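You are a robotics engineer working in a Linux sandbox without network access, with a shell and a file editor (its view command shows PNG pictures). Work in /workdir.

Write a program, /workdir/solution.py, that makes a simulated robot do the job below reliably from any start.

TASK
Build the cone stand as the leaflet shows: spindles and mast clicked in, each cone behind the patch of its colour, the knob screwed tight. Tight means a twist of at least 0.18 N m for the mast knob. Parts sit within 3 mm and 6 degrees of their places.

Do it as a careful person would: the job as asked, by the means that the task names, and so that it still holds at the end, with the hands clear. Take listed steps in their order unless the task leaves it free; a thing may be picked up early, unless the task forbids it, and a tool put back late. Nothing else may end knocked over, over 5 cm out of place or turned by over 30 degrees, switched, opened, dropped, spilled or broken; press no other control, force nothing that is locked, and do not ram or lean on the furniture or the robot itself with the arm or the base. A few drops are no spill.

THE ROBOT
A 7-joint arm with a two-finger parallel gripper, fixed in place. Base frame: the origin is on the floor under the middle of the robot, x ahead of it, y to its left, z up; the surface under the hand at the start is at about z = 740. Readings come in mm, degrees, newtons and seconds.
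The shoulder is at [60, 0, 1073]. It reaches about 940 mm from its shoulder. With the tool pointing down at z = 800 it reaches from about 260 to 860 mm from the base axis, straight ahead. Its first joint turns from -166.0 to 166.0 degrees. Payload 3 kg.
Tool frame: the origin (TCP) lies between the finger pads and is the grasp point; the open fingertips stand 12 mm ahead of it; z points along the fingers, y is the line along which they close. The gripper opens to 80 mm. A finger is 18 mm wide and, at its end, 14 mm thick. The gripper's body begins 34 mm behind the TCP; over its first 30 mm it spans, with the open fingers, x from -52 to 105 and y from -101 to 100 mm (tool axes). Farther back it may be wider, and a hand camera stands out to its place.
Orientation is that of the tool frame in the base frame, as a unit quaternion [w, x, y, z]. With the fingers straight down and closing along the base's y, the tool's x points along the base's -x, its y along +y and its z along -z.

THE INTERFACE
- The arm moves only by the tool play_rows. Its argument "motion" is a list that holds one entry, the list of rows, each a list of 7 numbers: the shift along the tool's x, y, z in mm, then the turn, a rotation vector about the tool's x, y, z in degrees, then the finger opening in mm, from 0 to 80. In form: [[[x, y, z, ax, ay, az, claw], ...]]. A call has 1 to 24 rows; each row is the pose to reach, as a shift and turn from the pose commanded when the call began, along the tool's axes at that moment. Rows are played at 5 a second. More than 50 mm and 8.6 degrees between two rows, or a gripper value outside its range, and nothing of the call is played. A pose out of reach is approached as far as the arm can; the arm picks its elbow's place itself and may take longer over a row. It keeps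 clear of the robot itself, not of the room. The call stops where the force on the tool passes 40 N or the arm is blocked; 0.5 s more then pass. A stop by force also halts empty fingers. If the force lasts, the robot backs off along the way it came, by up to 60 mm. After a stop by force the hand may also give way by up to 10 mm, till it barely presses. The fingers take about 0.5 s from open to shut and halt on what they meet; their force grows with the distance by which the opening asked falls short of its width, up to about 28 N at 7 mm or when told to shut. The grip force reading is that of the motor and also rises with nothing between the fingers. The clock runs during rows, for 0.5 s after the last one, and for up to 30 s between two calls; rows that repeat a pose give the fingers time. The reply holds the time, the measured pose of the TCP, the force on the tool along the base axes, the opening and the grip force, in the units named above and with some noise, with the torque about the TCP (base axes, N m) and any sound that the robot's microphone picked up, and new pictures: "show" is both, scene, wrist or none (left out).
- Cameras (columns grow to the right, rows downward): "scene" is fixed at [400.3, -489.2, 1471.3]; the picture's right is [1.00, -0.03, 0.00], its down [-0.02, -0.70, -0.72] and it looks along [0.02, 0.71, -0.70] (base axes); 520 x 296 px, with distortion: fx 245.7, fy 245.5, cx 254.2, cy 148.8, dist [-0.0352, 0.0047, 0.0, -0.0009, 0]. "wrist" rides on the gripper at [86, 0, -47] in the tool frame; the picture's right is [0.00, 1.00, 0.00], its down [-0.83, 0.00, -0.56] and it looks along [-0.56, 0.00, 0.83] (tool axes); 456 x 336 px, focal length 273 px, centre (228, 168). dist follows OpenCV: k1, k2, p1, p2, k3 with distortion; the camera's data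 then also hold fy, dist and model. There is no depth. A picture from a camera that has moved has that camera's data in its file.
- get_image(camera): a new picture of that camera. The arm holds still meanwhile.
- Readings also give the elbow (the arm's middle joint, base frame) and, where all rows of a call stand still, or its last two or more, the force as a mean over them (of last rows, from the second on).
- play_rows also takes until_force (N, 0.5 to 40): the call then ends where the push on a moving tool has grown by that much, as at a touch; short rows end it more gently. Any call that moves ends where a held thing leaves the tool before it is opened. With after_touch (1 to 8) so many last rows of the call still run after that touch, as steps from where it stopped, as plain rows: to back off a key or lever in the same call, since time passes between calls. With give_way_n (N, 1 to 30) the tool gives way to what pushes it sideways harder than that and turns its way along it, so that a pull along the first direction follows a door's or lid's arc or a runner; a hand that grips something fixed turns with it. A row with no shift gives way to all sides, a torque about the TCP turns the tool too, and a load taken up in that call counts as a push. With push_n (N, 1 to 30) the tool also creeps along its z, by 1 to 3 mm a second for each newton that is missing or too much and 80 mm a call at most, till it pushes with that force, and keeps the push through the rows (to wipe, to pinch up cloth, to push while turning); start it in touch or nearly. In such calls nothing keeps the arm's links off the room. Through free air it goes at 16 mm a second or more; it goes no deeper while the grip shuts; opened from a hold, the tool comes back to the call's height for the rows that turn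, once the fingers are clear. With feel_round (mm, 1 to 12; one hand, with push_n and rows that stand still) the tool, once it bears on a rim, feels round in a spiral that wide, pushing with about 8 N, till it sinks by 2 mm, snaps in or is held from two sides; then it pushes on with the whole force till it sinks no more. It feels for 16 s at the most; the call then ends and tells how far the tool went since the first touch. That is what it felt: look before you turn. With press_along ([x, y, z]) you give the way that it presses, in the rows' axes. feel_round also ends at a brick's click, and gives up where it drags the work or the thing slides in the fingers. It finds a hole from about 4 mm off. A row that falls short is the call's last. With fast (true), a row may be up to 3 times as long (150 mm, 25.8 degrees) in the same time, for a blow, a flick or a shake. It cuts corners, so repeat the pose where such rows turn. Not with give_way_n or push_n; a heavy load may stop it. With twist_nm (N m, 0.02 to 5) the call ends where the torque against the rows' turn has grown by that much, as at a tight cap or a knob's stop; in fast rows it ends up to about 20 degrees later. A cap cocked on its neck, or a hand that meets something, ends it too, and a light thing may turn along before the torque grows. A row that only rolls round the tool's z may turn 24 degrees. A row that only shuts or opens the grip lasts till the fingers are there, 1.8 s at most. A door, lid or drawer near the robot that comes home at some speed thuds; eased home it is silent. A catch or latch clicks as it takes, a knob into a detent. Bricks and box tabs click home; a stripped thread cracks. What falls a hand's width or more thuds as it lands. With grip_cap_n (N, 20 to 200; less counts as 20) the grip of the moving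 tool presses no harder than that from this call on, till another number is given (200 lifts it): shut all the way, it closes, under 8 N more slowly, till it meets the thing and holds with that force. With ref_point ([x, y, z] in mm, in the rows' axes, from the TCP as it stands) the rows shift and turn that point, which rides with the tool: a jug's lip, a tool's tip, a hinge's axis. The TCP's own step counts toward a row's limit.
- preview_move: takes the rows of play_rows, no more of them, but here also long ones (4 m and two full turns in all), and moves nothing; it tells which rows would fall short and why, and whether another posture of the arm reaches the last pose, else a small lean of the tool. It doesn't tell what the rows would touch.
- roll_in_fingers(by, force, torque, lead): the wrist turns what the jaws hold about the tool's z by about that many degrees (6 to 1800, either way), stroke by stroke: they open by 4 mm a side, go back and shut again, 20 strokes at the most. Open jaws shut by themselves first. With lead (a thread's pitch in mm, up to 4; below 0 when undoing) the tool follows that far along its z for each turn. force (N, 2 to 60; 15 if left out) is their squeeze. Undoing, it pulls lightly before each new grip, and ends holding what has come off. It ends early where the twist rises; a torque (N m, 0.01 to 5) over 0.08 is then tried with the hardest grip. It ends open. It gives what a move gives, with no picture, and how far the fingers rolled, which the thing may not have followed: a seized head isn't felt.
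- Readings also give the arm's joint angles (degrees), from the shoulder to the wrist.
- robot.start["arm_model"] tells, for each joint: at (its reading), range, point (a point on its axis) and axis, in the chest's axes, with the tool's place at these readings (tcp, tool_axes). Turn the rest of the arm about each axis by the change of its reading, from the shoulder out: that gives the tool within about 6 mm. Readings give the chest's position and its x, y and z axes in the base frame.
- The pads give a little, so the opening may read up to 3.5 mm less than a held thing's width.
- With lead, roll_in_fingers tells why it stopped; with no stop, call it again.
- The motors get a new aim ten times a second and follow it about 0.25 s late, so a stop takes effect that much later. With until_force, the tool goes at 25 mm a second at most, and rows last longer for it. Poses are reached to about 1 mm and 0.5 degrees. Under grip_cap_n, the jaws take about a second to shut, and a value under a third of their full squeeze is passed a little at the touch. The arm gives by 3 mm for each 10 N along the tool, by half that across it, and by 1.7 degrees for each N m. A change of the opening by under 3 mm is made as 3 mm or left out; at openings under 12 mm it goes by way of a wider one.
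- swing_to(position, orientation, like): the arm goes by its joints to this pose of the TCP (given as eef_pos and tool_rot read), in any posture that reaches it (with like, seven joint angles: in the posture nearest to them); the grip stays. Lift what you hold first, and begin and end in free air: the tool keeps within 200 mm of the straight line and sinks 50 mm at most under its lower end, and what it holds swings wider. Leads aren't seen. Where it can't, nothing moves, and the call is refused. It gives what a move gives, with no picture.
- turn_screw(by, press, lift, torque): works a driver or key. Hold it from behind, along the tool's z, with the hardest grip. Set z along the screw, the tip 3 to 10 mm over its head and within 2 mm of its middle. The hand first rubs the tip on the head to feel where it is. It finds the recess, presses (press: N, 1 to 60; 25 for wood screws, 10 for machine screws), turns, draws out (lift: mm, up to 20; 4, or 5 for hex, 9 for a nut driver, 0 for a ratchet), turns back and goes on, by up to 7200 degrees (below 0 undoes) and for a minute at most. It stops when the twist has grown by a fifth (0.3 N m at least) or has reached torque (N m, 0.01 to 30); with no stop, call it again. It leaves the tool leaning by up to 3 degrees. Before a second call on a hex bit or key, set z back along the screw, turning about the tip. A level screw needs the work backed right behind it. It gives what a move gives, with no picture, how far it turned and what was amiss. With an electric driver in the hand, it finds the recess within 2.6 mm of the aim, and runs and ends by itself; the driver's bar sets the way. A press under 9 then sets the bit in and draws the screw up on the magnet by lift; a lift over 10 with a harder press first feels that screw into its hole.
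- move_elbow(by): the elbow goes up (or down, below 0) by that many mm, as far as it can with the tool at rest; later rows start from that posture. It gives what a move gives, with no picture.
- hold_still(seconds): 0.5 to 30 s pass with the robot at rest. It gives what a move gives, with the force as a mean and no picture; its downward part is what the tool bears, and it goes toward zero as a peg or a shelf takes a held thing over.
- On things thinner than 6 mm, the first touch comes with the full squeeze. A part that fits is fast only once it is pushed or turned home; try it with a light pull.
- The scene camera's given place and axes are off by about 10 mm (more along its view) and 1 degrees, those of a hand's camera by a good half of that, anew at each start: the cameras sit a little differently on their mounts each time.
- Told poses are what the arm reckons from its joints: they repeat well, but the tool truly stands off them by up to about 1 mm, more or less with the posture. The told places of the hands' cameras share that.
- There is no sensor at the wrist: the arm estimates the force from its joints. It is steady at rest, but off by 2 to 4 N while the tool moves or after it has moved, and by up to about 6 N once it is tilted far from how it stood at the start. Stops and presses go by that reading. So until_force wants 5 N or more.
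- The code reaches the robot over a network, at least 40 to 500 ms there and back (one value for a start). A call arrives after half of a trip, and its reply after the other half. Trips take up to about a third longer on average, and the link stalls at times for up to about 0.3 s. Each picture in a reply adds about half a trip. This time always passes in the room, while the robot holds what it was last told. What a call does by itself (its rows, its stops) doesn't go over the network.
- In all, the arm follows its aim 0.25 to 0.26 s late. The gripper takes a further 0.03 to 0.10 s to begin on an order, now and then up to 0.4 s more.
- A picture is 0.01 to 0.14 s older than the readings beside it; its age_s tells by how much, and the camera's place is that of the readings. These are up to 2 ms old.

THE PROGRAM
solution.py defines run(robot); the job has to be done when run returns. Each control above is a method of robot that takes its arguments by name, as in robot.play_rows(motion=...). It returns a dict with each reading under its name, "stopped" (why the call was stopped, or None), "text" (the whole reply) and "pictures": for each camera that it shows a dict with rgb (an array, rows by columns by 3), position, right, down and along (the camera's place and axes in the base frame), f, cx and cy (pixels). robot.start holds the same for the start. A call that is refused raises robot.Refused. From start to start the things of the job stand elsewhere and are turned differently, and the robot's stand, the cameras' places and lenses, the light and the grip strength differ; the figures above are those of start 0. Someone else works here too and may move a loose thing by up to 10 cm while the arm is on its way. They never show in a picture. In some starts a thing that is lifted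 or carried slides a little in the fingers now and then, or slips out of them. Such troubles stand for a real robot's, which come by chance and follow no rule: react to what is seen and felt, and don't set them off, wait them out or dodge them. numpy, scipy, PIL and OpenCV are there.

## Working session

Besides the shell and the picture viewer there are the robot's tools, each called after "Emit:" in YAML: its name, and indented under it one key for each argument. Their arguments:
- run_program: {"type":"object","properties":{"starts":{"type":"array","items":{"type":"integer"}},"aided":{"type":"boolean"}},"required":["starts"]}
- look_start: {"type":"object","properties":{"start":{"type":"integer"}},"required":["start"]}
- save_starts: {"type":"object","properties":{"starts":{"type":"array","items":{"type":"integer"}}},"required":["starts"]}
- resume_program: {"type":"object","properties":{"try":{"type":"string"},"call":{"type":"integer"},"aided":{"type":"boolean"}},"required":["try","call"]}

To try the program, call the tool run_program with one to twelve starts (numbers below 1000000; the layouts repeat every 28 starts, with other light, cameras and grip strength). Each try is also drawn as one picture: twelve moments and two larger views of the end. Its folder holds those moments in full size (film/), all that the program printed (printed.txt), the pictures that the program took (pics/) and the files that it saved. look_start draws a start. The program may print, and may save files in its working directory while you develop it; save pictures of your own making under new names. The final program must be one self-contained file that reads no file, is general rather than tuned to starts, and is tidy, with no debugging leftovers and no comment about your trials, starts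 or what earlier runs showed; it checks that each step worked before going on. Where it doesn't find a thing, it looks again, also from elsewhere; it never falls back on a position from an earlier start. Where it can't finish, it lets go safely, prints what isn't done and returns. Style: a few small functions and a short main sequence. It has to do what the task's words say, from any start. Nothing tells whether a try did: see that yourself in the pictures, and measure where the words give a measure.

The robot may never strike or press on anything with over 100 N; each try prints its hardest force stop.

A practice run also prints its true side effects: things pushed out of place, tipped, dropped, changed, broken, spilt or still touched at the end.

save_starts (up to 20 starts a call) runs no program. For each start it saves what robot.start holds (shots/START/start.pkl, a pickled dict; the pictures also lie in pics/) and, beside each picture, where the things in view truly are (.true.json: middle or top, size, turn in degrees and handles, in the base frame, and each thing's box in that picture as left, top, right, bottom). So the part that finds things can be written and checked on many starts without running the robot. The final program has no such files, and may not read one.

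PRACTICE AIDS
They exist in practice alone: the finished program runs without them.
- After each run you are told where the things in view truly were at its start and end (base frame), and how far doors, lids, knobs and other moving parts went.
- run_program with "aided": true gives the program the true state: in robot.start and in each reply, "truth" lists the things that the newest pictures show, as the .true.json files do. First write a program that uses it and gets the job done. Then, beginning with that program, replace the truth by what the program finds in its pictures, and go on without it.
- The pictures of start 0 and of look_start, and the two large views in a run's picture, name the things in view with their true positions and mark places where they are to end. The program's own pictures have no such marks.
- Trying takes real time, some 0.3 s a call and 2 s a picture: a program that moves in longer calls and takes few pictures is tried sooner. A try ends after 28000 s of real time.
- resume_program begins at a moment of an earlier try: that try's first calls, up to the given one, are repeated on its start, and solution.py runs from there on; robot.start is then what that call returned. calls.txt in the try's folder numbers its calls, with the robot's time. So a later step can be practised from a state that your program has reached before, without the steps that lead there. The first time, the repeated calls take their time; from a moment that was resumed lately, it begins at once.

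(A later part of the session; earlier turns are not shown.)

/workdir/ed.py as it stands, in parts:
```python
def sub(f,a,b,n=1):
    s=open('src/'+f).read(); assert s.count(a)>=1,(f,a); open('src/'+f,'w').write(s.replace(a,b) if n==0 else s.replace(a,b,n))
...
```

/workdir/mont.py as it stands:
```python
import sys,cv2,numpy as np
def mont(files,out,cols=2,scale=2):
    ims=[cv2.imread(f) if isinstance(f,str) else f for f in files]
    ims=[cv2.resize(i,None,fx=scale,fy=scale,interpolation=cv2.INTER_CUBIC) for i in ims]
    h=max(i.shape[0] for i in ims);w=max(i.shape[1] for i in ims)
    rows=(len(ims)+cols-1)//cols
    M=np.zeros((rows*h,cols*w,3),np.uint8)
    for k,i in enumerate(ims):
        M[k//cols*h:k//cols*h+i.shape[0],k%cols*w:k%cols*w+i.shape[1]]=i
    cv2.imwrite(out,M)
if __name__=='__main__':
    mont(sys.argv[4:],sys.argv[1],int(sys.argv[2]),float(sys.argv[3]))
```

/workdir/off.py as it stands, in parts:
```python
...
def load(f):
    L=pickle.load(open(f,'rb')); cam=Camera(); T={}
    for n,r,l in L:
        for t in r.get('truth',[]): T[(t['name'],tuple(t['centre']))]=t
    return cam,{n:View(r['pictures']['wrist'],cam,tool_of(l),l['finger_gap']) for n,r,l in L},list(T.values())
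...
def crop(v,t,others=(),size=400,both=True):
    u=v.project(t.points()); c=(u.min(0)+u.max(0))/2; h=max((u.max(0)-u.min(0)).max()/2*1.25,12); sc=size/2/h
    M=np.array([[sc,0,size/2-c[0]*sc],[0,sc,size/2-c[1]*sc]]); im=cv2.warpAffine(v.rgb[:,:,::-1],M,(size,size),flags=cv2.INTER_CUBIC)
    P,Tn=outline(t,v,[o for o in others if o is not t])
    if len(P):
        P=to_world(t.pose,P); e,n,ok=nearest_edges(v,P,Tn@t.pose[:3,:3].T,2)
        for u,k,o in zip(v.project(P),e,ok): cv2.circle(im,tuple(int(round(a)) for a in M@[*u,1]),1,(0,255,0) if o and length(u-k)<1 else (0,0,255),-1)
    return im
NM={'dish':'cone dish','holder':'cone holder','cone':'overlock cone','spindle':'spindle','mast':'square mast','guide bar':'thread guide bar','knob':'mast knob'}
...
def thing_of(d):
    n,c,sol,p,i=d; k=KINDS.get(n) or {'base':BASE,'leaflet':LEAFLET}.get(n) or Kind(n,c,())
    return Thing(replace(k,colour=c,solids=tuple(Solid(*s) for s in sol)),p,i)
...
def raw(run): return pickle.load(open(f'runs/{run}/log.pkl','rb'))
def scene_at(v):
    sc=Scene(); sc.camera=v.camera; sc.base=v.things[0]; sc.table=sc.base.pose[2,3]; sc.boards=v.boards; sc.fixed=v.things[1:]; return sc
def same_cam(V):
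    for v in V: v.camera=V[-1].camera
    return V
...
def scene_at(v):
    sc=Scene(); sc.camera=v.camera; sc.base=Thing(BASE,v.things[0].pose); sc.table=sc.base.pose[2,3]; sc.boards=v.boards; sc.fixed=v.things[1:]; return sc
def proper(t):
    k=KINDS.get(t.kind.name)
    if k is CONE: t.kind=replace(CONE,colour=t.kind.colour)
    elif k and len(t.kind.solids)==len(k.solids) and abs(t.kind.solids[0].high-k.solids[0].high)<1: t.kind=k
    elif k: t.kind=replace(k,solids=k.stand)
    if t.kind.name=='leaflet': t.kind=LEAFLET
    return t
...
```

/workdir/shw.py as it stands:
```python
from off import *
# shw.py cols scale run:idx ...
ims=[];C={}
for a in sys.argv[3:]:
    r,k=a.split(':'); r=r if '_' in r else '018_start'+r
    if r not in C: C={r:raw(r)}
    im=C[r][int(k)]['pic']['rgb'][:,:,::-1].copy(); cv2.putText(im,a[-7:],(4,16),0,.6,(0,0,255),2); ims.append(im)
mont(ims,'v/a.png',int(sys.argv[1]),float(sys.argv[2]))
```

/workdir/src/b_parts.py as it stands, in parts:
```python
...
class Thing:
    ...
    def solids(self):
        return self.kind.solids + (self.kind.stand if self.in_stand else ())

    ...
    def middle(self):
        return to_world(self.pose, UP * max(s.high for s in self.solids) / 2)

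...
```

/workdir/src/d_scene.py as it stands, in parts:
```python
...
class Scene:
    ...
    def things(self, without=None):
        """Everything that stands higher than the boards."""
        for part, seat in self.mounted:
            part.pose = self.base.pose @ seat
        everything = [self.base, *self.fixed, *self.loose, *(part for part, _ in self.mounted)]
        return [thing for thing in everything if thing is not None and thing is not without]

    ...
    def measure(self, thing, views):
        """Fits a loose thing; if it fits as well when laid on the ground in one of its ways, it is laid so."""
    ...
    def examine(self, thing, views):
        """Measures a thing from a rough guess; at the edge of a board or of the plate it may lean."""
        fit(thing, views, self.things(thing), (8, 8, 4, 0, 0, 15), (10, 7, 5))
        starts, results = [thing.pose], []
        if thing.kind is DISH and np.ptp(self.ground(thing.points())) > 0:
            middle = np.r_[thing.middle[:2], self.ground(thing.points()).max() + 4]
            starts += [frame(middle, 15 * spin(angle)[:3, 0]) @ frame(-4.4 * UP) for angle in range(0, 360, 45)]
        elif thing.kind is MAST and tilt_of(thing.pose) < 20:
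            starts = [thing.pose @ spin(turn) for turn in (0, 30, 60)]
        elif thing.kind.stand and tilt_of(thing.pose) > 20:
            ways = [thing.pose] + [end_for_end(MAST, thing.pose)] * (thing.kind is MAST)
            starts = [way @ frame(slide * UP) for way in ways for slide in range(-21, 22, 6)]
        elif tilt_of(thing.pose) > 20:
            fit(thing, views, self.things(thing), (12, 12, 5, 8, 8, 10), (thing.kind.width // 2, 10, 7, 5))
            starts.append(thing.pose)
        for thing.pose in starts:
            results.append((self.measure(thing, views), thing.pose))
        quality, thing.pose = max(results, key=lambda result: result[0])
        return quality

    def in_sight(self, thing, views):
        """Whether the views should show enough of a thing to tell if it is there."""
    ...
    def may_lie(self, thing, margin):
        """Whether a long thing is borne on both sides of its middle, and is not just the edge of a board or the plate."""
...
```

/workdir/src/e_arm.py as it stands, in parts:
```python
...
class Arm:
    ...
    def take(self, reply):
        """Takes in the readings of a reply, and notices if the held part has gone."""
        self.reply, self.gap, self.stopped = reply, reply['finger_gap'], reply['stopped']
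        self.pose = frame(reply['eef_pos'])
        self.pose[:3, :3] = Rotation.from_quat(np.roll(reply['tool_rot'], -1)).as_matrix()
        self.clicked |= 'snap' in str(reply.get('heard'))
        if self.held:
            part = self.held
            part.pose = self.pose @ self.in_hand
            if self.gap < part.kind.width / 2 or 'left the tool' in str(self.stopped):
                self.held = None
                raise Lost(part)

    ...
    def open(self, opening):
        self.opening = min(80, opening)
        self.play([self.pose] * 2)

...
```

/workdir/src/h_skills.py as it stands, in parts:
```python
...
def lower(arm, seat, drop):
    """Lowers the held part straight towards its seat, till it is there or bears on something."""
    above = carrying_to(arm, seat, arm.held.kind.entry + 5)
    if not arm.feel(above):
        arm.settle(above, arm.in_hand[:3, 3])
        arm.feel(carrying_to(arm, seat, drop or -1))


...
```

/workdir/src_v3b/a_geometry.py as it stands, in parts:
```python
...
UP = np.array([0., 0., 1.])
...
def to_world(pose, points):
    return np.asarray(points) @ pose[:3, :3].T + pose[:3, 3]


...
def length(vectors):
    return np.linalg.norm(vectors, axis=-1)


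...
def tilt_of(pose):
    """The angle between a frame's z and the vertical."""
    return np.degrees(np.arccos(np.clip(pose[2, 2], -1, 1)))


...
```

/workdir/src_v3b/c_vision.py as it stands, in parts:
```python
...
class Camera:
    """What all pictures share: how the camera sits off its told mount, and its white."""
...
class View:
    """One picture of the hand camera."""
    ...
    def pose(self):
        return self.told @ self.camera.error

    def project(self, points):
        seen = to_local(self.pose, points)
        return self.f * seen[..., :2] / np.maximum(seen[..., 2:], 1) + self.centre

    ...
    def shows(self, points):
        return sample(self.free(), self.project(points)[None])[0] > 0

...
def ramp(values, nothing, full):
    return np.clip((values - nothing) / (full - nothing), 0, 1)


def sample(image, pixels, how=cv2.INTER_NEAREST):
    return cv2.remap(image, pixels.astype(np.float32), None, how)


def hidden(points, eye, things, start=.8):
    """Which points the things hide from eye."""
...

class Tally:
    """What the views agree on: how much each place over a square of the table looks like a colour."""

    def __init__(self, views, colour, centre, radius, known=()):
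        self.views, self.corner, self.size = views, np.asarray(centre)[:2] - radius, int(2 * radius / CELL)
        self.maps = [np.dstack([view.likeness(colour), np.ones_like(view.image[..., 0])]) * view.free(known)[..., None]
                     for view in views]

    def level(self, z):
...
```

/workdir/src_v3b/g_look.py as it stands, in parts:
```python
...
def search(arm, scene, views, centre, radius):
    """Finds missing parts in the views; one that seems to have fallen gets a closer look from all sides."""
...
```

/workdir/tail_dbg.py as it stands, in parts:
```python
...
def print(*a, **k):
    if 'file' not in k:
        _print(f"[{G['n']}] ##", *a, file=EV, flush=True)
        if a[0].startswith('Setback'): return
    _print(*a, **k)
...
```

View /workdir/v/a.png

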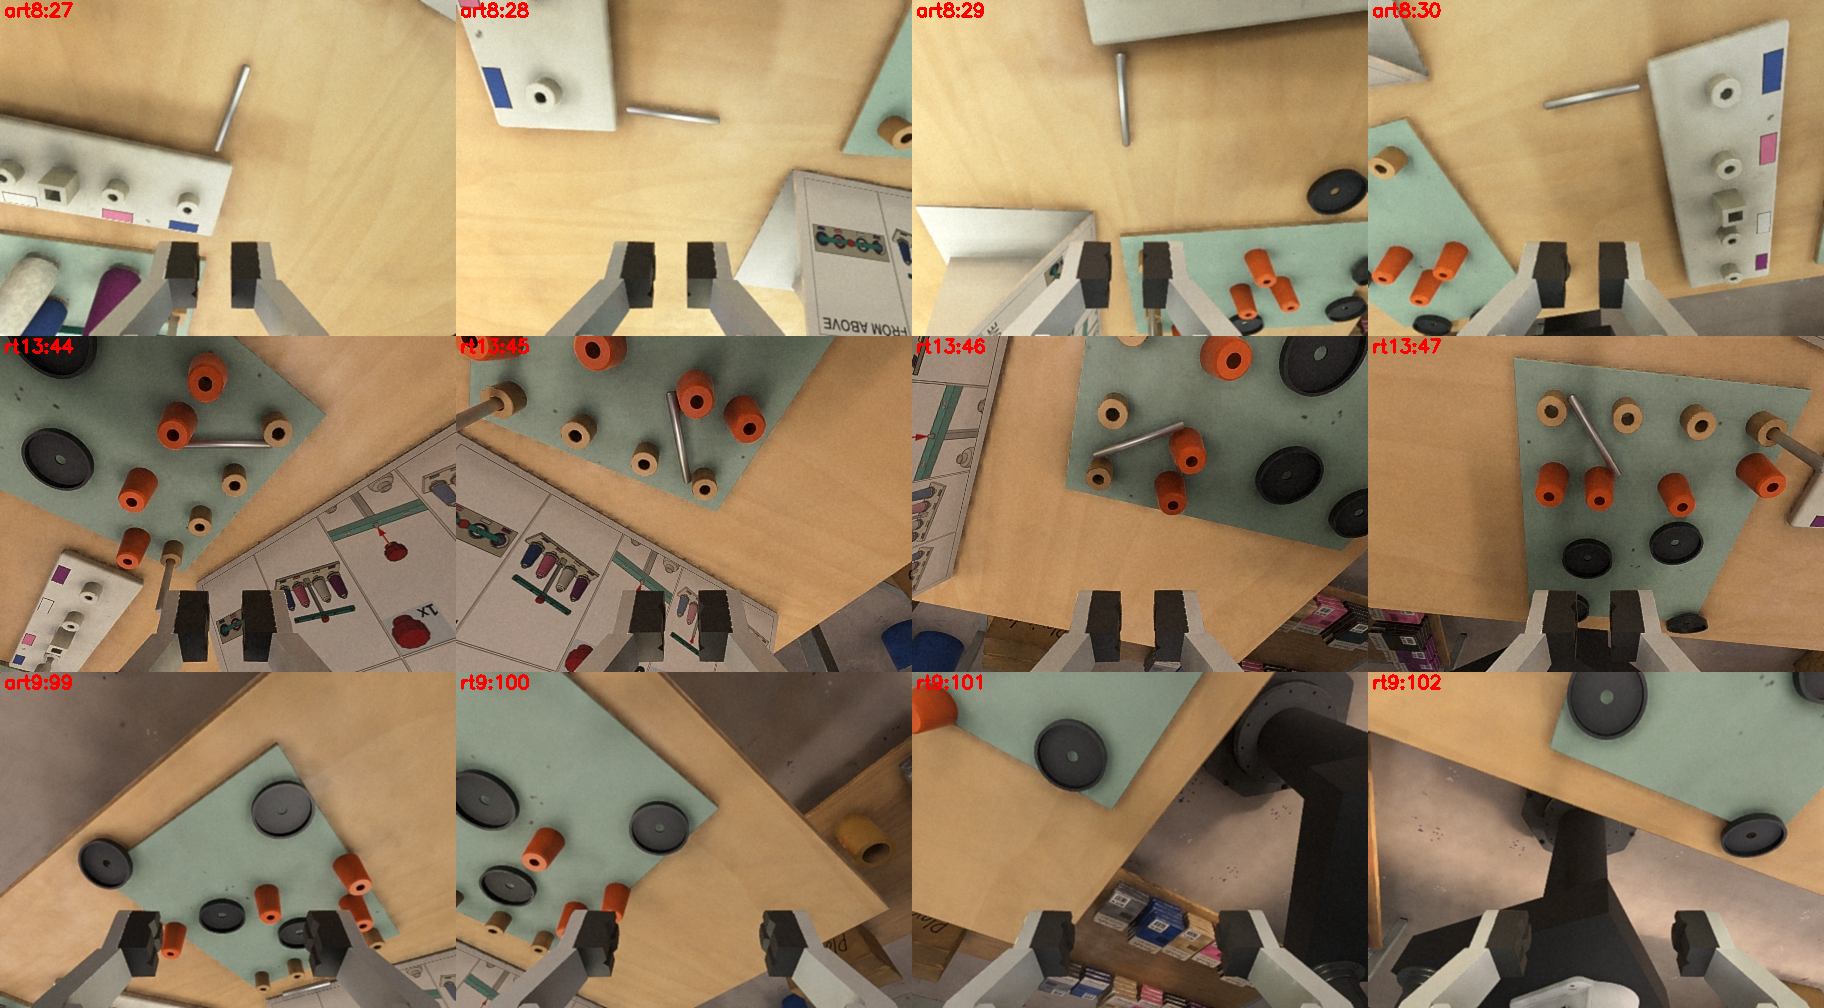

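```bash
cd /workdir && cat t33.py | head -30; cat > mkrods.py <<'E'
# collects rod cases: each 'find' of a spindle/mast after the survey, with its views; and each 'close'
from off import *
import re,os
out=[]
for run in sorted(os.listdir('runs')):
    if run[:3] not in ('017','018','019','020') or not os.path.exists(f'runs/{run}/log.pkl'): continue
    E=open(f'runs/{run}/ev.txt').read().splitlines()
    ev=[(l,re.search(r'close (spindle|mast) #(\d+) q([\d.]+) \[(.*?)\]',l)) for l in E]; ev=[(l,m) for l,m in ev if m]
    if not ev: continue
    L=raw(run); n=0
    for l,m in ev:
        k=int(m[2]); mid=np.array(m[4].split(),float); d=L[k]
        T=[thing_of(t) for t in d['things']]
        c=[i for i,t in enumerate(T) if t.kind.name==m[1] and t.solids[0].high>50]
        if not c: continue
        i=min(c,key=lambda i:length(T[i].middle-mid))
        tr=[x for f in L[max(0,k-20):k+1] for x in f['truth'] or [] if x['name']==NM[m[1]]]
        x=min(tr,key=lambda x:length(x['centre']-T[i].middle),default=None)
        off=length(x['centre']-T[i].middle) if x else 999
        if off>45 and n>14: continue
        n+=off>45
        out.append(dict(run=run,k=k,name=m[1],q=float(m[3]),mid=mid,i=i,frames=L[k-3:k+1],truth=x if off<45 else None))
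    print(run,len(out),flush=True)
pickle.dump(out,open('rods.pkl','wb'))
E
OMP_NUM_THREADS=1 python3 mkrods.py | tail -3; ls -la rods.pkl
```

```text
from off import *
# t33.py run last n name [centre radius]: rerun find on logged frames
def refind(run,last,n,name,radius=300):
    run=run if '_' in run else '018_start'+run
    F=frames(run); V=same_cam(F[last-n+1:last+1]); v=V[-1]; sc=scene_at(v); T=[proper(t) for t in v.things[1:]]; sc.fixed=T
    T=[t for t in T if t.kind.name!='leaflet' and not (t.kind is KINDS.get(name) and not t.in_stand and sc.base.distance(t.points()).min()>0 or t.kind is KINDS.get(name) and tilt_of(t.pose)>20)]; sc.fixed=T
    if 1:
        k=next(i for i,f in enumerate(F) if len(f.things)>5); W=F[k-20:k-4]
        for w in W: w.camera=v.camera
        sc.loose=[]; sc.find_leaflet(W,750); sc.fixed=sc.fixed+T
    kind=replace(CONE,colour='white') if name=='white' else KINDS[name]
    sc.missing=[kind]; t0=time.time(); c=np.mean([w.tool[:3,3] for w in V[-4:]],0) if radius<=300 else sc.base.middle
    found=sc.find_missing(V,c,radius)
    tr=[(x['centre'],x['tilt']) for w in V for x in w.truth or [] if x['name']==NM[kind.name]]
    print(run,last,name,[(t.middle,round(tilt_of(t.pose)),round(sc.measure(t,V),2)) for t in found],f'{time.time()-t0:.0f}s',sorted(set(map(str,tr)))[:6])
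    return sc,V,found,c
if __name__=='__main__':
  ims=[]
  for a in (('12',32,4,'spindle'),('15',42,4,'spindle'),('15',127,4,'white'),('4',117,4,'mast'),('10',113,4,'mast')):
    sc,V,found,c=refind(*a)
    for v in V[::3]+V[1:2]: ims.append(draw(v,found,sc.things(),1))
  mont(ims,'v/a.png',3,.75)
020_start6 107
020_start8 108
020_start9 121
-rw-r--r-- 1 agent agent 225344855 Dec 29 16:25 rods.pkl
```

```bash
cd /workdir && cat > rods.py <<'E'
from off import *
def views_of(F):
    out=[]
    for d in F:
        cam=Camera(); cam.error,cam.white=d['error'],d['white']; v=View(d['pic'],cam,d['tool'],d['gap'])
        v.things=[thing_of(t) for t in d['things']]; v.boards=[thing_of(t) for t in d['boards']]; v.truth=d['truth']; out.append(v)
    return same_cam(out)
def rod_cases():
    for c in pickle.load(open('rods.pkl','rb')):
        V=views_of(c['frames']); v=V[-1]; sc=scene_at(v); T=[proper(t) for t in v.things]; part=T[c['i']]
        sc.fixed=[t for t in T[1:] if t is not part]; sc.loose=[part]
        yield c,V,sc,part
def strip(v,t,w=200,h=50):
    L=t.kind.solids[-1].high; a,b=v.project(to_world(t.pose,[(0,0,-.3*L),(0,0,1.3*L)])); n=(b-a)[::-1]*(1,-1)/length(b-a)
    r=t.kind.width/2*v.f/length(v.pose[:3,3]-t.middle)
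    P=a+np.linspace(0,1,w)[None,:,None]*(b-a)+np.linspace(-4*r,4*r,h)[:,None,None]*n
    return sample(v.rgb,P,cv2.INTER_CUBIC)[:,:,::-1].copy()
if __name__=='__main__':
    ims={0:[],1:[]}
    for j,(c,V,sc,part) in enumerate(rod_cases()):
        im=np.vstack([strip(v,part,150,30) for v in V]); cv2.putText(im,f"{j} {c['q']}",(2,10),0,.4,(0,0,255),1)
        ims[int(c['truth'] is not None)].append(np.pad(im,((2,2),(2,2),(0,0))))
    mont(ims[1],'v/a.png',11,1); mont(ims[0],'v/b.png',11,1); print(len(ims[1]),len(ims[0]))
E
OMP_NUM_THREADS=1 python3 rods.py
```

```text
39 82
```

View /workdir/v/a.png

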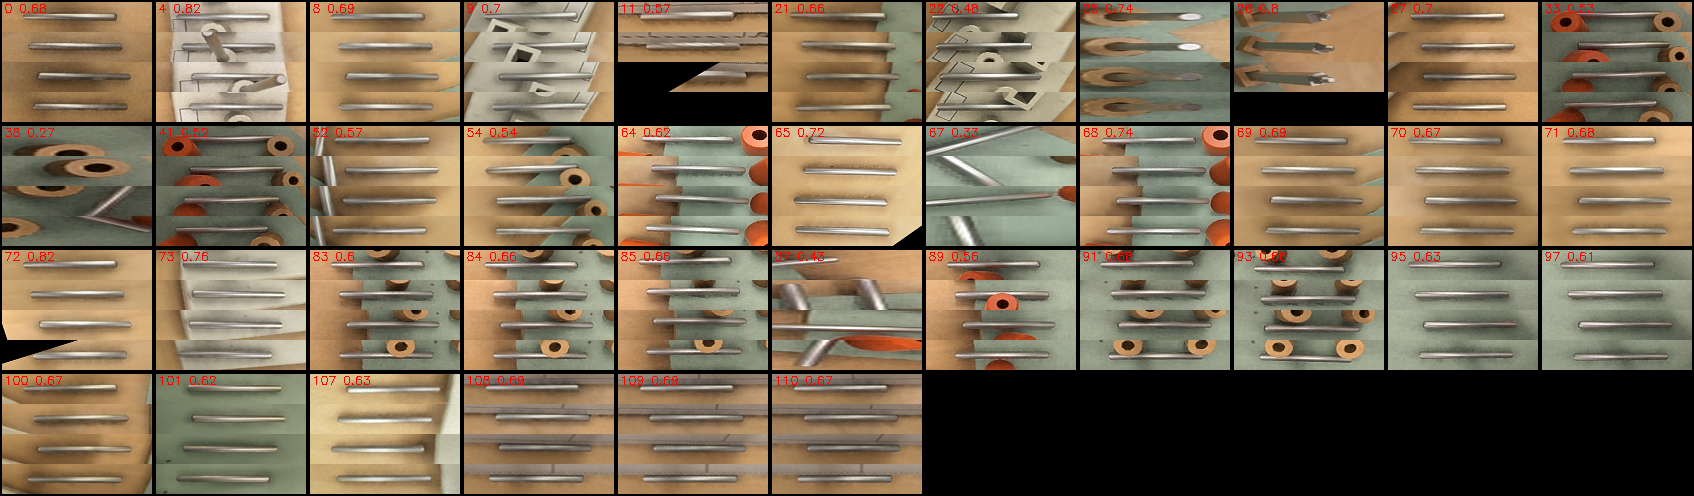

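View /workdir/v/b.png

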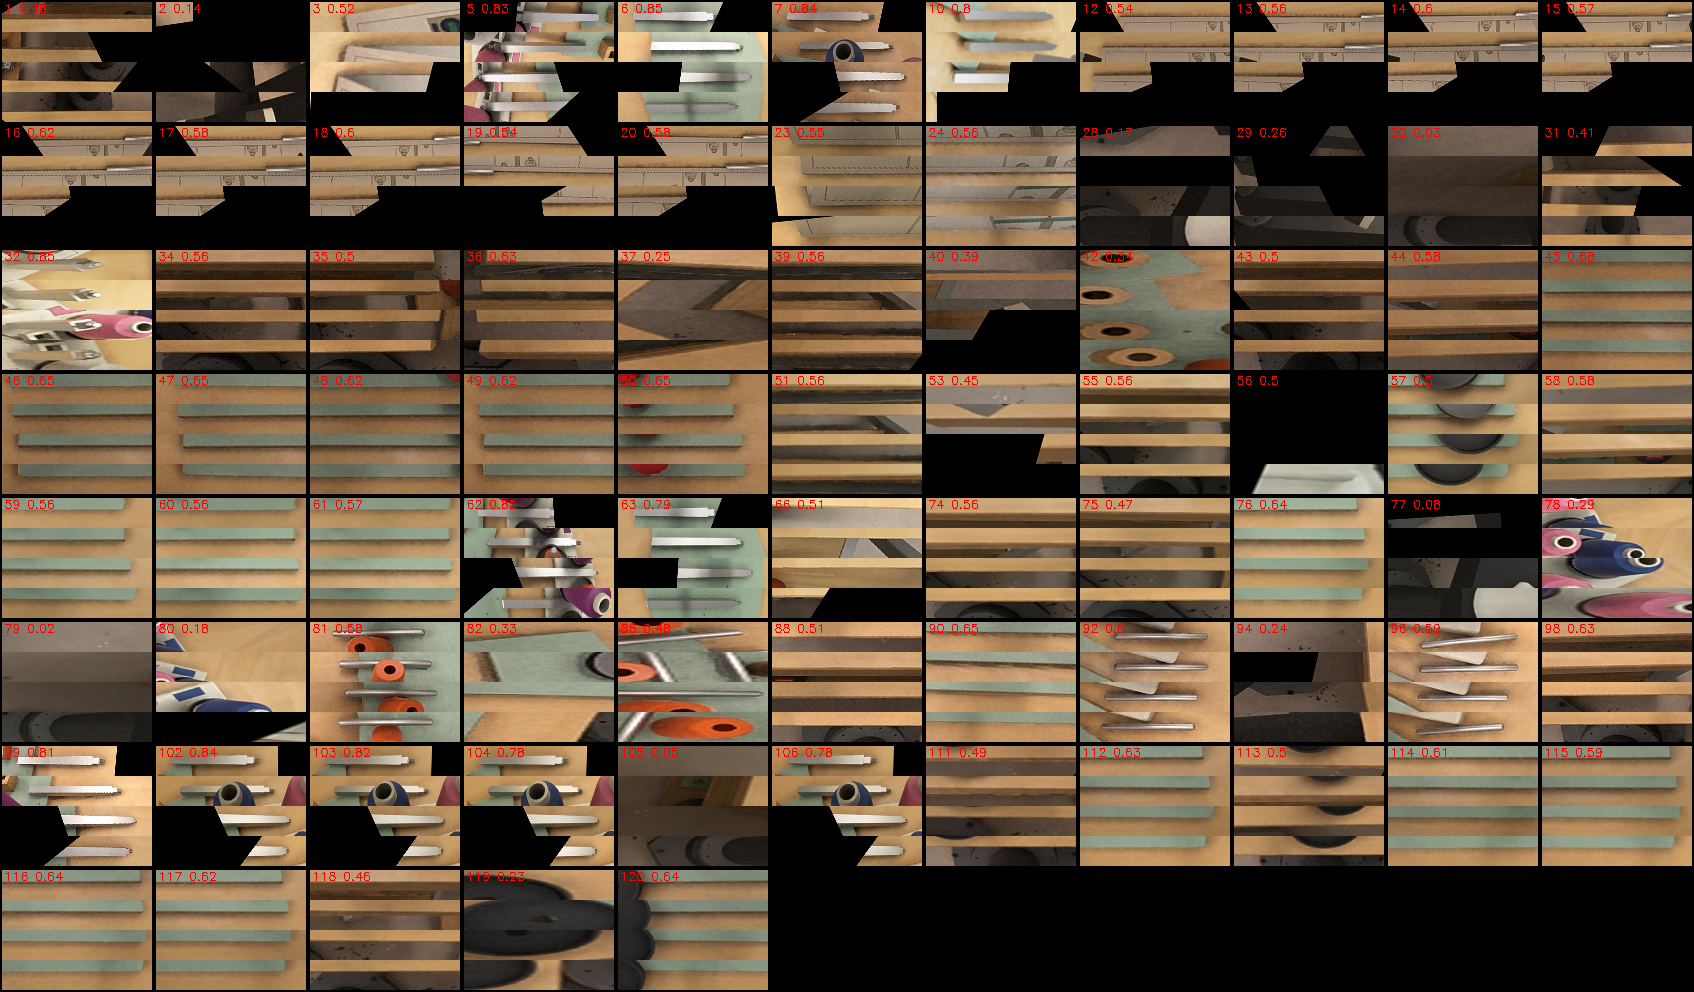

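```bash
cd /workdir && cat > t40.py <<'E'
from rods import *
import os
REAL={5,6,7,10,32,62,63,99,102,103,104,106,81,92,96}; NOT={38,67,87}
if not os.path.exists('rodfit.pkl'):
    P=[]
    for j,(c,V,sc,part) in enumerate(rod_cases()):
        p0=part.pose; q=sc.examine(part,V); P.append((p0,part.pose,q))
    pickle.dump(P,open('rodfit.pkl','wb'))
P=pickle.load(open('rodfit.pkl','rb'))
def profile(rod,views,others,st):
    axis=to_world(rod.pose,st[:,None]*UP); R=[]
    for view in views:
        eye=view.pose[:3,3]; across=np.cross(rod.pose[:3,2],eye-axis); across*=(rod.kind.width/2/length(across))[:,None]
        pts=axis[:,None]+across[:,None]*np.array([-2.1,2.1,-.6,-.3,0,.3,.6])[:,None]
        col=sample(view.image,view.project(pts),cv2.INTER_LINEAR)/view.camera.white
        l,r,ins=col[:,:1],col[:,1:2],col[:,2:]
        t=np.clip(((ins-l)*(r-l)).sum(2,keepdims=True)/(((r-l)**2).sum(2,keepdims=True)+1),0,1)
        d=(length(ins-l-t*(r-l))/(length(col).mean(1,keepdims=True)+30)).mean(1)
        m=ins.mean(1); sat=1-m.min(1)/(m.max(1)+1); green=(m[:,1]-m[:,0])/(m[:,1]+1)
        ok=view.shows(axis)&~hidden(axis+(eye-axis)/length(eye-axis)[:,None]*rod.kind.width,eye,others)
        R.append(np.where(ok,[d,sat,green],np.nan))
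    return np.array(R)
if __name__=='__main__':
  import warnings; warnings.simplefilter('ignore')
  for j,(c,V,sc,part) in enumerate(rod_cases()):
    real=(c['truth'] is not None or j in REAL) and j not in NOT; part.pose=P[j][1]; L=part.kind.solids[0].high; T=part.kind.solids[-1].high
    if tilt_of(part.pose)<20: continue
    st=np.arange(-24,T+25,2.); R=profile(part,V,sc.things(part),st); ins=(st>2)&(st<L-2)
    print(j,'REAL' if real else '    ',c['name'][:4],f'{P[j][2]:.2f}',np.nanmedian(R[:,:,ins],(0,2)),np.nanmean(R[:,0,st<-4]).round(2),np.nanmean(R[:,0,st>T+4]).round(2))
E
time OMP_NUM_THREADS=1 python3 t40.py | sort -k2,2 -s | pr -2 -t -w 130
```

```text
1      mast 0.48 [ 0.05	 0.35 -0.26] 0.09 0.07			 117	  spin 0.62 [ 0.26  0.4	 -0.24] 0.26 0.19
2      mast 0.14 [ 0.02	 0.2  -0.16] 0.01 0.05			 118	  spin 0.46 [ 0.03  0.33 -0.24] 0.03 0.09
12	mast 0.54 [ 0.16  0.18 -0.12] 0.02 0.15			 120	  spin 0.64 [ 0.29  0.39 -0.24] nan 0.26
13	mast 0.56 [ 0.22  0.27 -0.17] 0.18 nan			 0 REAL spin 0.74 [ 0.3	  0.06 -0.04] 0.02 0.01
14	mast 0.60 [ 0.16  0.18 -0.12] 0.18 0.15			 4 REAL spin 0.75 [0.2	0.04 0.	 ] 0.01 0.01
15	mast 0.57 [ 0.17  0.19 -0.12] 0.19 nan			 5 REAL mast 0.83 [0.22 0.06 0.01] 0.05 0.08
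16	mast 0.62 [ 0.16  0.18 -0.12] 0.18 0.18			 6 REAL mast 0.84 [0.22 0.05 0.01] 0.02 0.01
17	mast 0.58 [ 0.16  0.18 -0.12] 0.19 0.08			 7 REAL mast 0.85 [0.36 0.1  0.01] 0.23 0.03
18	mast 0.60 [ 0.15  0.18 -0.12] 0.17 0.12			 8 REAL spin 0.71 [ 0.25  0.04 -0.03] 0.01 0.0
19	mast 0.54 [ 0.15  0.18 -0.12] 0.2 0.17			 9 REAL spin 0.67 [0.2	0.05 0.	 ] 0.02 0.01
20	mast 0.58 [ 0.04  0.12 -0.09] 0.03 0.01			 10 REAL mast 0.80 [0.18 0.02 0.  ] 0.09 0.01
29	mast 0.26 [ 0.03  0.08 -0.03] 0.1 0.04			 11 REAL spin 0.72 [ 0.26  0.09 -0.08] 0.28 0.29
31	mast 0.41 [ 0.06  0.22 -0.16] 0.04 0.07			 21 REAL spin 0.56 [ 0.28  0.06 -0.05] 0.01 0.01
3      spin 0.50 [ 0.05	 0.1  -0.05] 0.01 0.1			 22 REAL spin 0.63 [0.24 0.07 0.01] 0.02 0.01
23	spin 0.56 [ 0.05  0.14 -0.1 ] 0.03 0.06			 27 REAL spin 0.69 [ 0.29  0.04 -0.03] 0.02 0.01
24	spin 0.54 [ 0.08  0.16 -0.09] 0.12 0.11			 33 REAL spin 0.55 [ 0.25  0.07 -0.02] 0.04 0.04
34	spin 0.56 [ 0.06  0.41 -0.28] 0.06 0.07			 41 REAL spin 0.53 [ 0.25  0.07 -0.02] 0.05 0.04
35	spin 0.50 [ 0.05  0.3  -0.2 ] 0.05 0.08			 52 REAL spin 0.56 [ 0.26  0.05 -0.04] 0.08 0.01
36	spin 0.63 [ 0.06  0.32 -0.19] 0.12 0.25			 54 REAL spin 0.54 [ 0.23  0.05 -0.03] 0.01 0.02
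39	spin 0.56 [ 0.1	  0.38 -0.22] 0.28 0.06			 62 REAL mast 0.85 [ 0.26  0.08 -0.01] 0.01 0.02
40	spin 0.39 [ 0.04  0.09 -0.08] 0.09 0.05			 63 REAL mast 0.79 [0.2	 0.08 0.01] 0.01 0.0
43	spin 0.50 [ 0.05  0.42 -0.28] 0.08 0.09			 64 REAL spin 0.62 [0.24 0.05 0.02] 0.02 nan
44	spin 0.58 [ 0.04  0.34 -0.24] 0.06 0.05			 65 REAL spin 0.73 [ 0.23  0.03 -0.02] 0.01 0.01
45	spin 0.68 [ 0.24  0.4  -0.25] 0.27 0.21			 68 REAL spin 0.76 [0.24 0.05 0.01] 0.01 0.17
46	spin 0.65 [ 0.26  0.41 -0.25] 0.27 0.26			 69 REAL spin 0.70 [ 0.25  0.05 -0.04] 0.01 0.03
47	spin 0.65 [ 0.25  0.4  -0.25] 0.17 0.29			 70 REAL spin 0.66 [ 0.23  0.05 -0.04] 0.01 0.0
48	spin 0.62 [ 0.22  0.41 -0.26] 0.28 0.13			 71 REAL spin 0.66 [ 0.27  0.05 -0.04] 0.01 0.03
49	spin 0.62 [ 0.25  0.4  -0.25] 0.24 0.29			 72 REAL spin 0.82 [ 0.25  0.05 -0.04] 0.01 0.01
50	spin 0.65 [ 0.21  0.42 -0.26] 0.28 0.21			 73 REAL spin 0.74 [ 0.15  0.05 -0.01] 0.01 0.01
51	spin 0.56 [ 0.09  0.33 -0.19] 0.08 0.07			 81 REAL spin 0.58 [ 0.2   0.26 -0.17] 0.01 0.02
53	spin 0.45 [ 0.03  0.09 -0.09] 0.04 0.03			 83 REAL spin 0.61 [0.23 0.05 0.01] 0.02 0.03
55	spin 0.56 [ 0.05  0.3  -0.2 ] 0.05 0.09			 84 REAL spin 0.66 [ 0.23  0.04 -0.  ] 0.02 0.03
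56	spin 0.53 [0.06 0.04 0.02] nan 0.1			 85 REAL spin 0.66 [0.13 0.07 0.04] 0.01 0.01
57	spin 0.49 [ 0.2	  0.38 -0.23] 0.29 0.04			 89 REAL spin 0.56 [ 0.26  0.06 -0.05] 0.01 0.08
58	spin 0.58 [ 0.04  0.36 -0.24] 0.06 0.05			 91 REAL spin 0.65 [0.18 0.05 0.03] 0.01 0.02
59	spin 0.56 [ 0.28  0.39 -0.22] 0.27 0.02			 92 REAL spin 0.60 [ 0.19  0.07 -0.06] 0.06 0.23
60	spin 0.56 [ 0.29  0.39 -0.23] 0.27 0.29			 93 REAL spin 0.66 [0.2	 0.06 0.03] 0.01 0.01
61	spin 0.57 [ 0.27  0.39 -0.22] 0.28 0.19			 95 REAL spin 0.63 [0.25 0.06 0.02] 0.03 0.01
66	spin 0.51 [ 0.03  0.31 -0.15] 0.06 0.04			 96 REAL spin 0.59 [ 0.26  0.12 -0.09] 0.11 0.1
74	spin 0.56 [ 0.04  0.41 -0.28] 0.03 0.05			 97 REAL spin 0.59 [0.22 0.06 0.02] 0.01 0.01
75	spin 0.47 [ 0.05  0.35 -0.23] 0.05 0.08			 99 REAL mast 0.81 [0.33 0.08 0.01] 0.23 0.12
76	spin 0.64 [ 0.31  0.39 -0.23] 0.22 0.28			 100 REAL spin 0.67 [ 0.28  0.05 -0.04] 0.05 0.03
88	spin 0.51 [ 0.04  0.27 -0.19] 0.04 0.06			 101 REAL spin 0.59 [0.24 0.06 0.01] 0.01 0.01
90	spin 0.65 [ 0.27  0.4  -0.24] 0.33 0.31			 102 REAL mast 0.84 [0.32 0.09 0.01] 0.01 0.01
94	spin 0.25 [ 0.02  0.18 -0.13] 0.02 0.01			 103 REAL mast 0.82 [0.33 0.1  0.01] 0.01 0.0
98	spin 0.63 [ 0.03  0.43 -0.28] 0.04 0.08			 104 REAL mast 0.78 [0.32 0.09 0.01] 0.21 0.01
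111	 spin 0.49 [ 0.05  0.34 -0.24] 0.05 0.07		 106 REAL mast 0.78 [0.32 0.1  0.01] 0.21 0.0
112	 spin 0.63 [ 0.27  0.4	-0.24] 0.25 0.09		 107 REAL spin 0.62 [ 0.25  0.06 -0.04] 0.22 nan
113	 spin 0.50 [ 0.19  0.39 -0.23] 0.02 0.04		 108 REAL spin 0.69 [ 0.23  0.04 -0.02] 0.1 0.06
114	 spin 0.61 [ 0.26  0.41 -0.25] 0.25 0.02		 109 REAL spin 0.69 [ 0.22  0.04 -0.02] 0.12 0.08
115	 spin 0.59 [ 0.27  0.4	-0.24] 0.25 0.23		 110 REAL spin 0.67 [ 0.23  0.04 -0.02] 0.12 0.07
116	 spin 0.64 [ 0.26  0.4	-0.24] 0.25 0.03
real	0m57.963s
user	0m53.022s
sys	0m0.486s
```

```bash
cd /workdir && OMP_NUM_THREADS=1 python3 shw.py 4 .9 020_start1:90 020_start1:91 020_start1:92 020_start1:93 020_start2:202 020_start2:203 020_start2:204 020_start2:205 020_start6:112 020_start6:113 020_start15:25 020_start15:27
```

```text
(no output)
```

View /workdir/v/a.png

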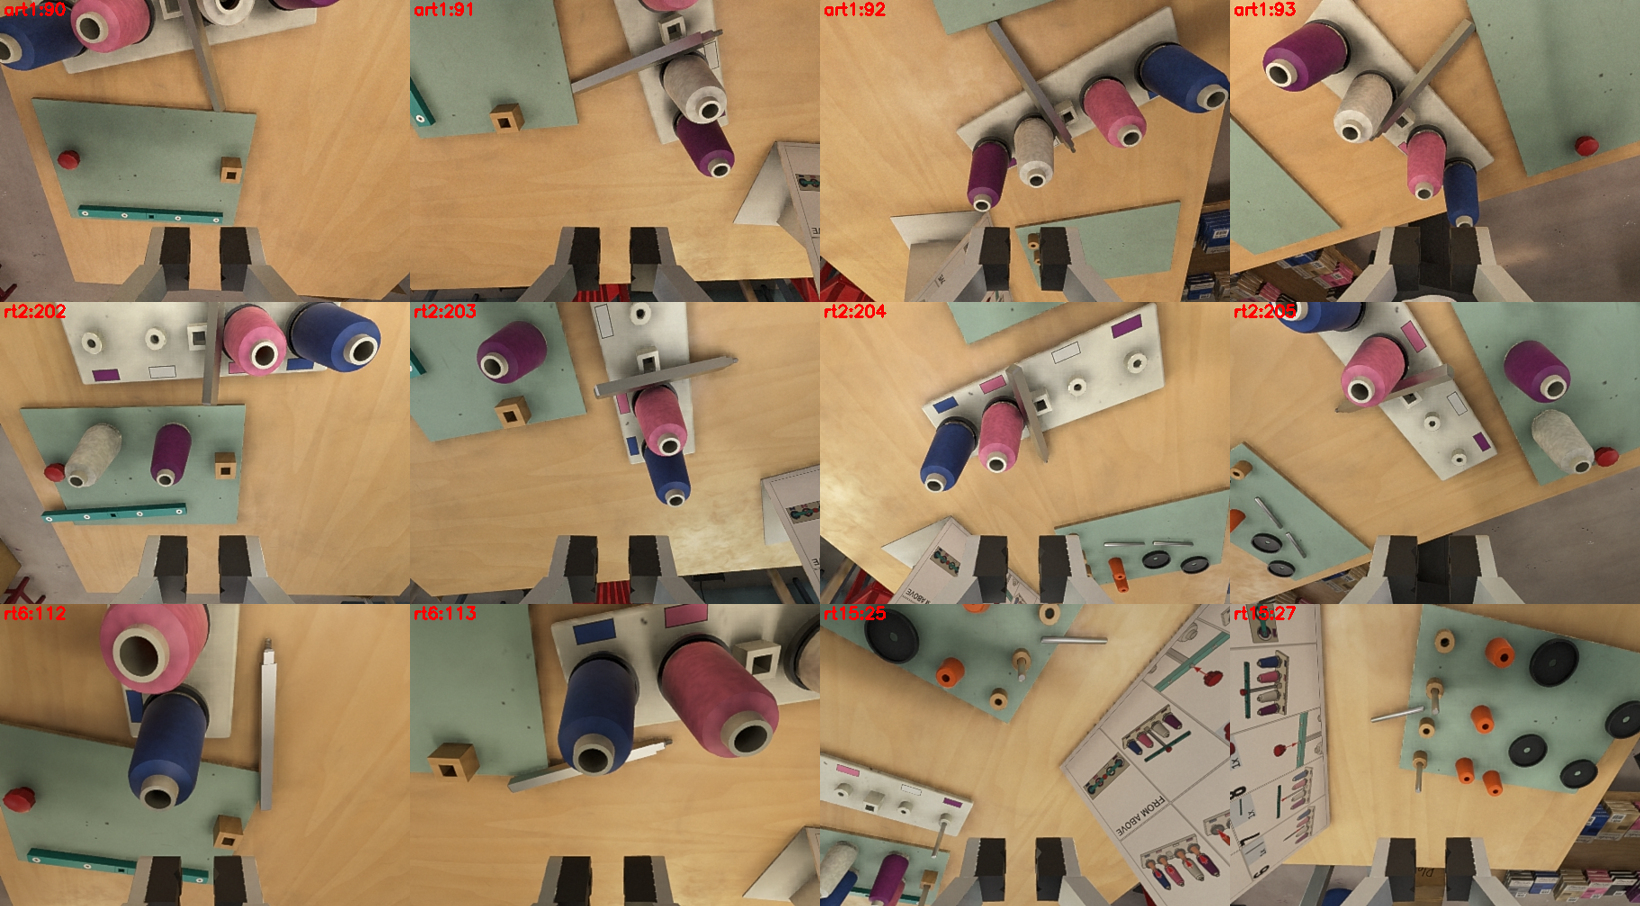

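```bash
cd /workdir && cp -r src src_v3c && cat > mkfind.py <<'E'
# collects the first search after each drop/set-down for all kinds: 4 near views (+12 sweep views if the run took them)
from off import *
import re,os
os.makedirs('finds',exist_ok=True)
for run in sorted(os.listdir('runs')):
    if run[:3] not in sys.argv[1:] or not os.path.exists(f'runs/{run}/log.pkl'): continue
    E=open(f'runs/{run}/ev.txt').read().splitlines(); L=None; armed=None; held=None
    for l in E:
        m=re.search(r'\] ([A-Z ]+) t=',l)
        if m: held=m[1].lower()
        if 'FORCED' in l or 'left the tool' in l: armed=held
        m=re.search(r'find ([a-z ]+) #(\d+) (.*)',l)
        if m and armed==m[1]:
            armed=None; L=L or raw(run); k=int(m[2]); miss='MISSING' in l
            pickle.dump(dict(run=run,k=k,name=m[1],line=l,frames=L[k-3:k+(13 if miss else 1)],survey=None,later=[f['truth'] for f in L[k-3:k+20]]),open(f"finds/{m[1].replace(' ','')}_{run}_{k}.pkl",'wb'))
E
OMP_NUM_THREADS=1 python3 mkfind.py 017 018 019 020; ls finds | sed 's/_.*//' | sort | uniq -c; du -sh finds
cat ed.py
```

```text
     17 cone
     10 dish
      9 guidebar
     12 holder
     10 knob
     15 mast
     31 spindle
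291M	finds
def sub(f,a,b,n=1):
    s=open('src/'+f).read(); assert s.count(a)>=1,(f,a); open('src/'+f,'w').write(s.replace(a,b) if n==0 else s.replace(a,b,n))
def block(f,start,end,new):
    s=open('src/'+f).read(); i=s.index(start); j=s.index(end,i+len(start)) if end else len(s); open('src/'+f,'w').write(s[:i]+new+s[j:])
```

```bash
cd /workdir && python3 - <<'E'
from ed import *
sub('c_vision.py','''class Tally:''','''def steel_share(rod, views, others):
    """How much of a rod's length shows as a grey line that stands out from what is beside it."""
    axis, shares = to_world(rod.pose, np.linspace(1, rod.kind.solids[0].high - 1, 40)[:, None] * UP), []
    for view in views:
        eye = view.pose[:3, 3]
        across = np.cross(rod.pose[:3, 2], eye - rod.middle)
        strips = axis[:, None] + np.outer((-1.1, 1.1, -.3, -.15, 0, .15, .3), across) * rod.kind.width / length(across)
        colours = sample(view.image, view.project(strips), cv2.INTER_LINEAR) / view.camera.white + 1
        inside = colours[:, 2:]
        contrast = np.minimum(length(inside - colours[:, :1]), length(inside - colours[:, 1:2])).mean(1)
        saturation = (1 - inside.min(2) / inside.max(2)).mean(1)
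        share = ramp(contrast / (length(colours).mean(1) + 30), .06, .13) * ramp(saturation, .32, .16)
        shares += list(share[view.shows(axis) & ~hidden(axis, eye, others, rod.kind.width)])
    return sum(shares) / (len(shares) + 8)


class Tally:''')
sub('d_scene.py','''            results.append((self.measure(thing, views), thing.pose))
        quality, thing.pose = max(results, key=lambda result: result[0])
        return quality

    def in_sight''','''            quality = self.measure(thing, views)
            if thing.kind.stand and tilt_of(thing.pose) > 20:
                quality = (quality + steel_share(thing, views, self.things(thing))) / 2
            results.append((quality, thing.pose))
        quality, thing.pose = max(results, key=lambda result: result[0])
        return quality

    def in_sight''')
E
cat > t41.py <<'E'
from rods import *
REAL={5,6,7,10,32,62,63,99,102,103,104,106,81,92,96}; NOT={38,67,87}; ph=[]
for j,(c,V,sc,part) in enumerate(rod_cases()):
    real=(c['truth'] is not None or j in REAL) and j not in NOT
    if tilt_of(part.pose)<20:
        q=sc.examine(part,V); print(j,'stand',real,round(q,2),round(steel_share(part,V,sc.things(part)),2)); continue
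    q=sc.examine(part,V); x=c['truth']
    if real: print(j,c['name'][:4],f'{q:.2f} {steel_share(part,V,sc.things(part)):.2f}',part.middle.round(0),round(tilt_of(part.pose)),(x['centre']-part.middle).round(1) if x else '',x['tilt'] if x else '','' if sc.may_lie(part,4) else 'NOLIE')
    else: ph.append((round(float(q),2),j))
print(sorted(ph)[::-1][:12])
E
time OMP_NUM_THREADS=1 python3 t41.py | pr -2 -t -w 150
```

```text
0 spin 0.84 0.94 [613. 438. 744.] 89 [-1.   1.5 -0.1] 90		   73 spin 0.73 0.72 [645. 162. 759.] 90 [ 0.9	0.6 -0.7] 90
4 spin 0.84 0.92 [690. 289. 759.] 90 [ -7.9 -14.4  35.1] 0		   77 stand False 0.09 0.1
5 mast 0.85 0.87 [779. 282. 771.] 80					   78 stand False 0.28 0.42
6 mast 0.73 0.62 [468. 493. 755.] 90					   79 stand False 0.02 0.04
7 mast 0.90 0.94 [834. 190. 746.] 90					   80 stand False 0.18 0.21
8 spin 0.83 0.95 [588. 426. 745.] 90 [-0.6  0.3 -1.1] 90		   81 spin 0.50 0.43 [574. 370. 752.] 90
9 spin 0.78 0.89 [667. 112. 759.] 90 [ 0.7 -0.8 -1.1] 90		   82 stand False 0.33 0.1
10 mast 0.79 0.79 [929. 298. 752.] 94					   83 spin 0.73 0.86 [594. 394. 744.] 90 [ 2.  -1.4  7.7] 90 NOLIE
11 spin 0.73 0.81 [745. 631. 744.] 90 [ 1.6 -1.3 -0.4] 90		   84 spin 0.77 0.89 [594. 395. 747.] 90 [ 1.6 -2.2  5.4] 90 NOLIE
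21 spin 0.70 0.84 [552. 547. 746.] 80 [0.9 0.4 1.7] 96 NOLIE		   85 spin 0.70 0.76 [593. 391. 752.] 90 [ 2.8	1.8 -0.2] 90
22 spin 0.79 0.94 [727. 281. 758.] 90 [ 0.9  0.2 -0.3] 90		   86 stand False 0.49 0.42
25 stand True 0.74 0.52							   87 stand False 0.42 0.68
26 stand True 0.8 0.83							   89 spin 0.67 0.80 [572. 374. 752.] 90 [23.5 18.5 -0.3] 90
27 spin 0.81 0.94 [550. 363. 745.] 90 [-0.2 -1.9 -1.2] 90		   91 spin 0.77 0.89 [533. 451. 744.] 90 [-1.3	2.6  7.9] 90 NOLIE
28 stand False 0.16 0.39						   92 spin 0.75 0.93 [602. 317. 744.] 90
30 stand False 0.03 0.06						   93 spin 0.74 0.83 [536. 456. 754.] 91 [-3.6 -1.7 -2. ] 90
32 stand True 0.84 0.57							   95 spin 0.78 0.94 [471. 449. 749.] 92 [2.6 0.4 3.2] 90 NOLIE
33 spin 0.65 0.75 [407. 495. 753.] 90 [ 2.1 -1.8 -0.6] 90		   96 spin 0.63 0.71 [603. 314. 748.] 102   NOLIE
37 stand False 0.26 0.04						   97 spin 0.77 0.94 [476. 448. 752.] 90 [-2.5	1.1 -0.3] 90
38 stand False 0.28 0.4							   99 mast 0.87 0.93 [844. 154. 752.] 87
41 spin 0.64 0.77 [407. 490. 752.] 90 [ 2.3  3.1 -0.5] 90		   100 spin 0.80 0.92 [563. 515. 743.] 88 [-0.7	 1.4  1.1] 90
42 stand False 0.34 0.06						   101 spin 0.77 0.95 [417. 615. 753.] 90 [-0.9 -0.7 -0.6] 90
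52 spin 0.76 0.95 [577. 462. 745.] 90 [ 0.8 -0.3 -1.1] 90		   102 mast 0.89 0.93 [780. 382. 751.] 94
54 spin 0.71 0.89 [576. 409. 748.] 80 [-0.7  1.2  1.6] 99		   103 mast 0.88 0.93 [780. 382. 751.] 94
62 mast 0.83 0.81 [742. 124. 761.] 90					   104 mast 0.86 0.93 [797. 374. 753.] 86
63 mast 0.74 0.69 [434. 327. 755.] 90					   105 stand False 0.05 0.05
64 spin 0.73 0.84 [418. 455. 753.] 90 [ 15.6 -15.3  -1.1] 90 NOLIE	   106 mast 0.86 0.93 [797. 374. 752.] 86
65 spin 0.84 0.95 [258. 755. 745.] 90 [-0.3  0.	 -1.1] 90		   107 spin 0.78 0.95 [267. 718. 744.] 90 [-0.3	 0.8 -0.2] 90
67 stand False 0.33 0.46						   108 spin 0.80 0.92 [566. 563. 745.] 90 [ 1.7 -0.4 -0.8] 90
68 spin 0.85 0.94 [433. 440. 753.] 90 [ 0.6 -0.1 -0.9] 90		   109 spin 0.80 0.92 [567. 563. 745.] 90 [ 1.	 0.3 -0.8] 90
69 spin 0.82 0.95 [604. 482. 745.] 90 [-0.8  1.1 -0.8] 90		   110 spin 0.80 0.94 [566. 563. 745.] 90 [ 1.7 -0.3 -0.8] 90
70 spin 0.81 0.95 [551. 563. 745.] 90 [-0.2  0.3 -0.7] 90		   119 stand False 0.23 0.5
71 spin 0.80 0.95 [653. 393. 745.] 90 [-0.4  1.	 -0.9] 90		   [(0.67, 14), (0.66, 17), (0.65, 18), (0.65, 16), (0.63, 15), (0.63, 12), (
72 spin 0.88 0.95 [710. 469. 745.] 90 [-0.1  0.5 -0.9] 90
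real	1m5.642s
user	0m58.067s
sys	0m0.373s
```

```bash
cd /workdir && cat > t42.py <<'E'
from rods import *
ims=[]
for j,(c,V,sc,part) in enumerate(rod_cases()):
    if j in map(int,sys.argv[1:]):
        m=part.middle; q=sc.examine(part,V); print(j,m,part.middle,q)
        ims+=[crop(v,part,sc.things(part),230) for v in V]
mont(ims,'v/a.png',8,1)
E
OMP_NUM_THREADS=1 python3 t42.py 83 91 95 64 21 96
```

```text
21 [553.2  545.83 745.8 ] [552.12 546.63 746.26] 0.6964320364430194
64 [432.6  438.38 753.33] [418.35 455.29 753.08] 0.7282569092147204
83 [596.11 392.77 751.94] [593.99 394.41 744.25] 0.73470356493942
91 [532.74 452.76 749.13] [533.33 451.45 744.1 ] 0.7706243051255303
95 [474.06 448.48 752.06] [471.39 448.64 748.84] 0.7835972496107513
96 [601.96 314.39 749.6 ] [603.11 314.32 747.65] 0.6313548318801387
```

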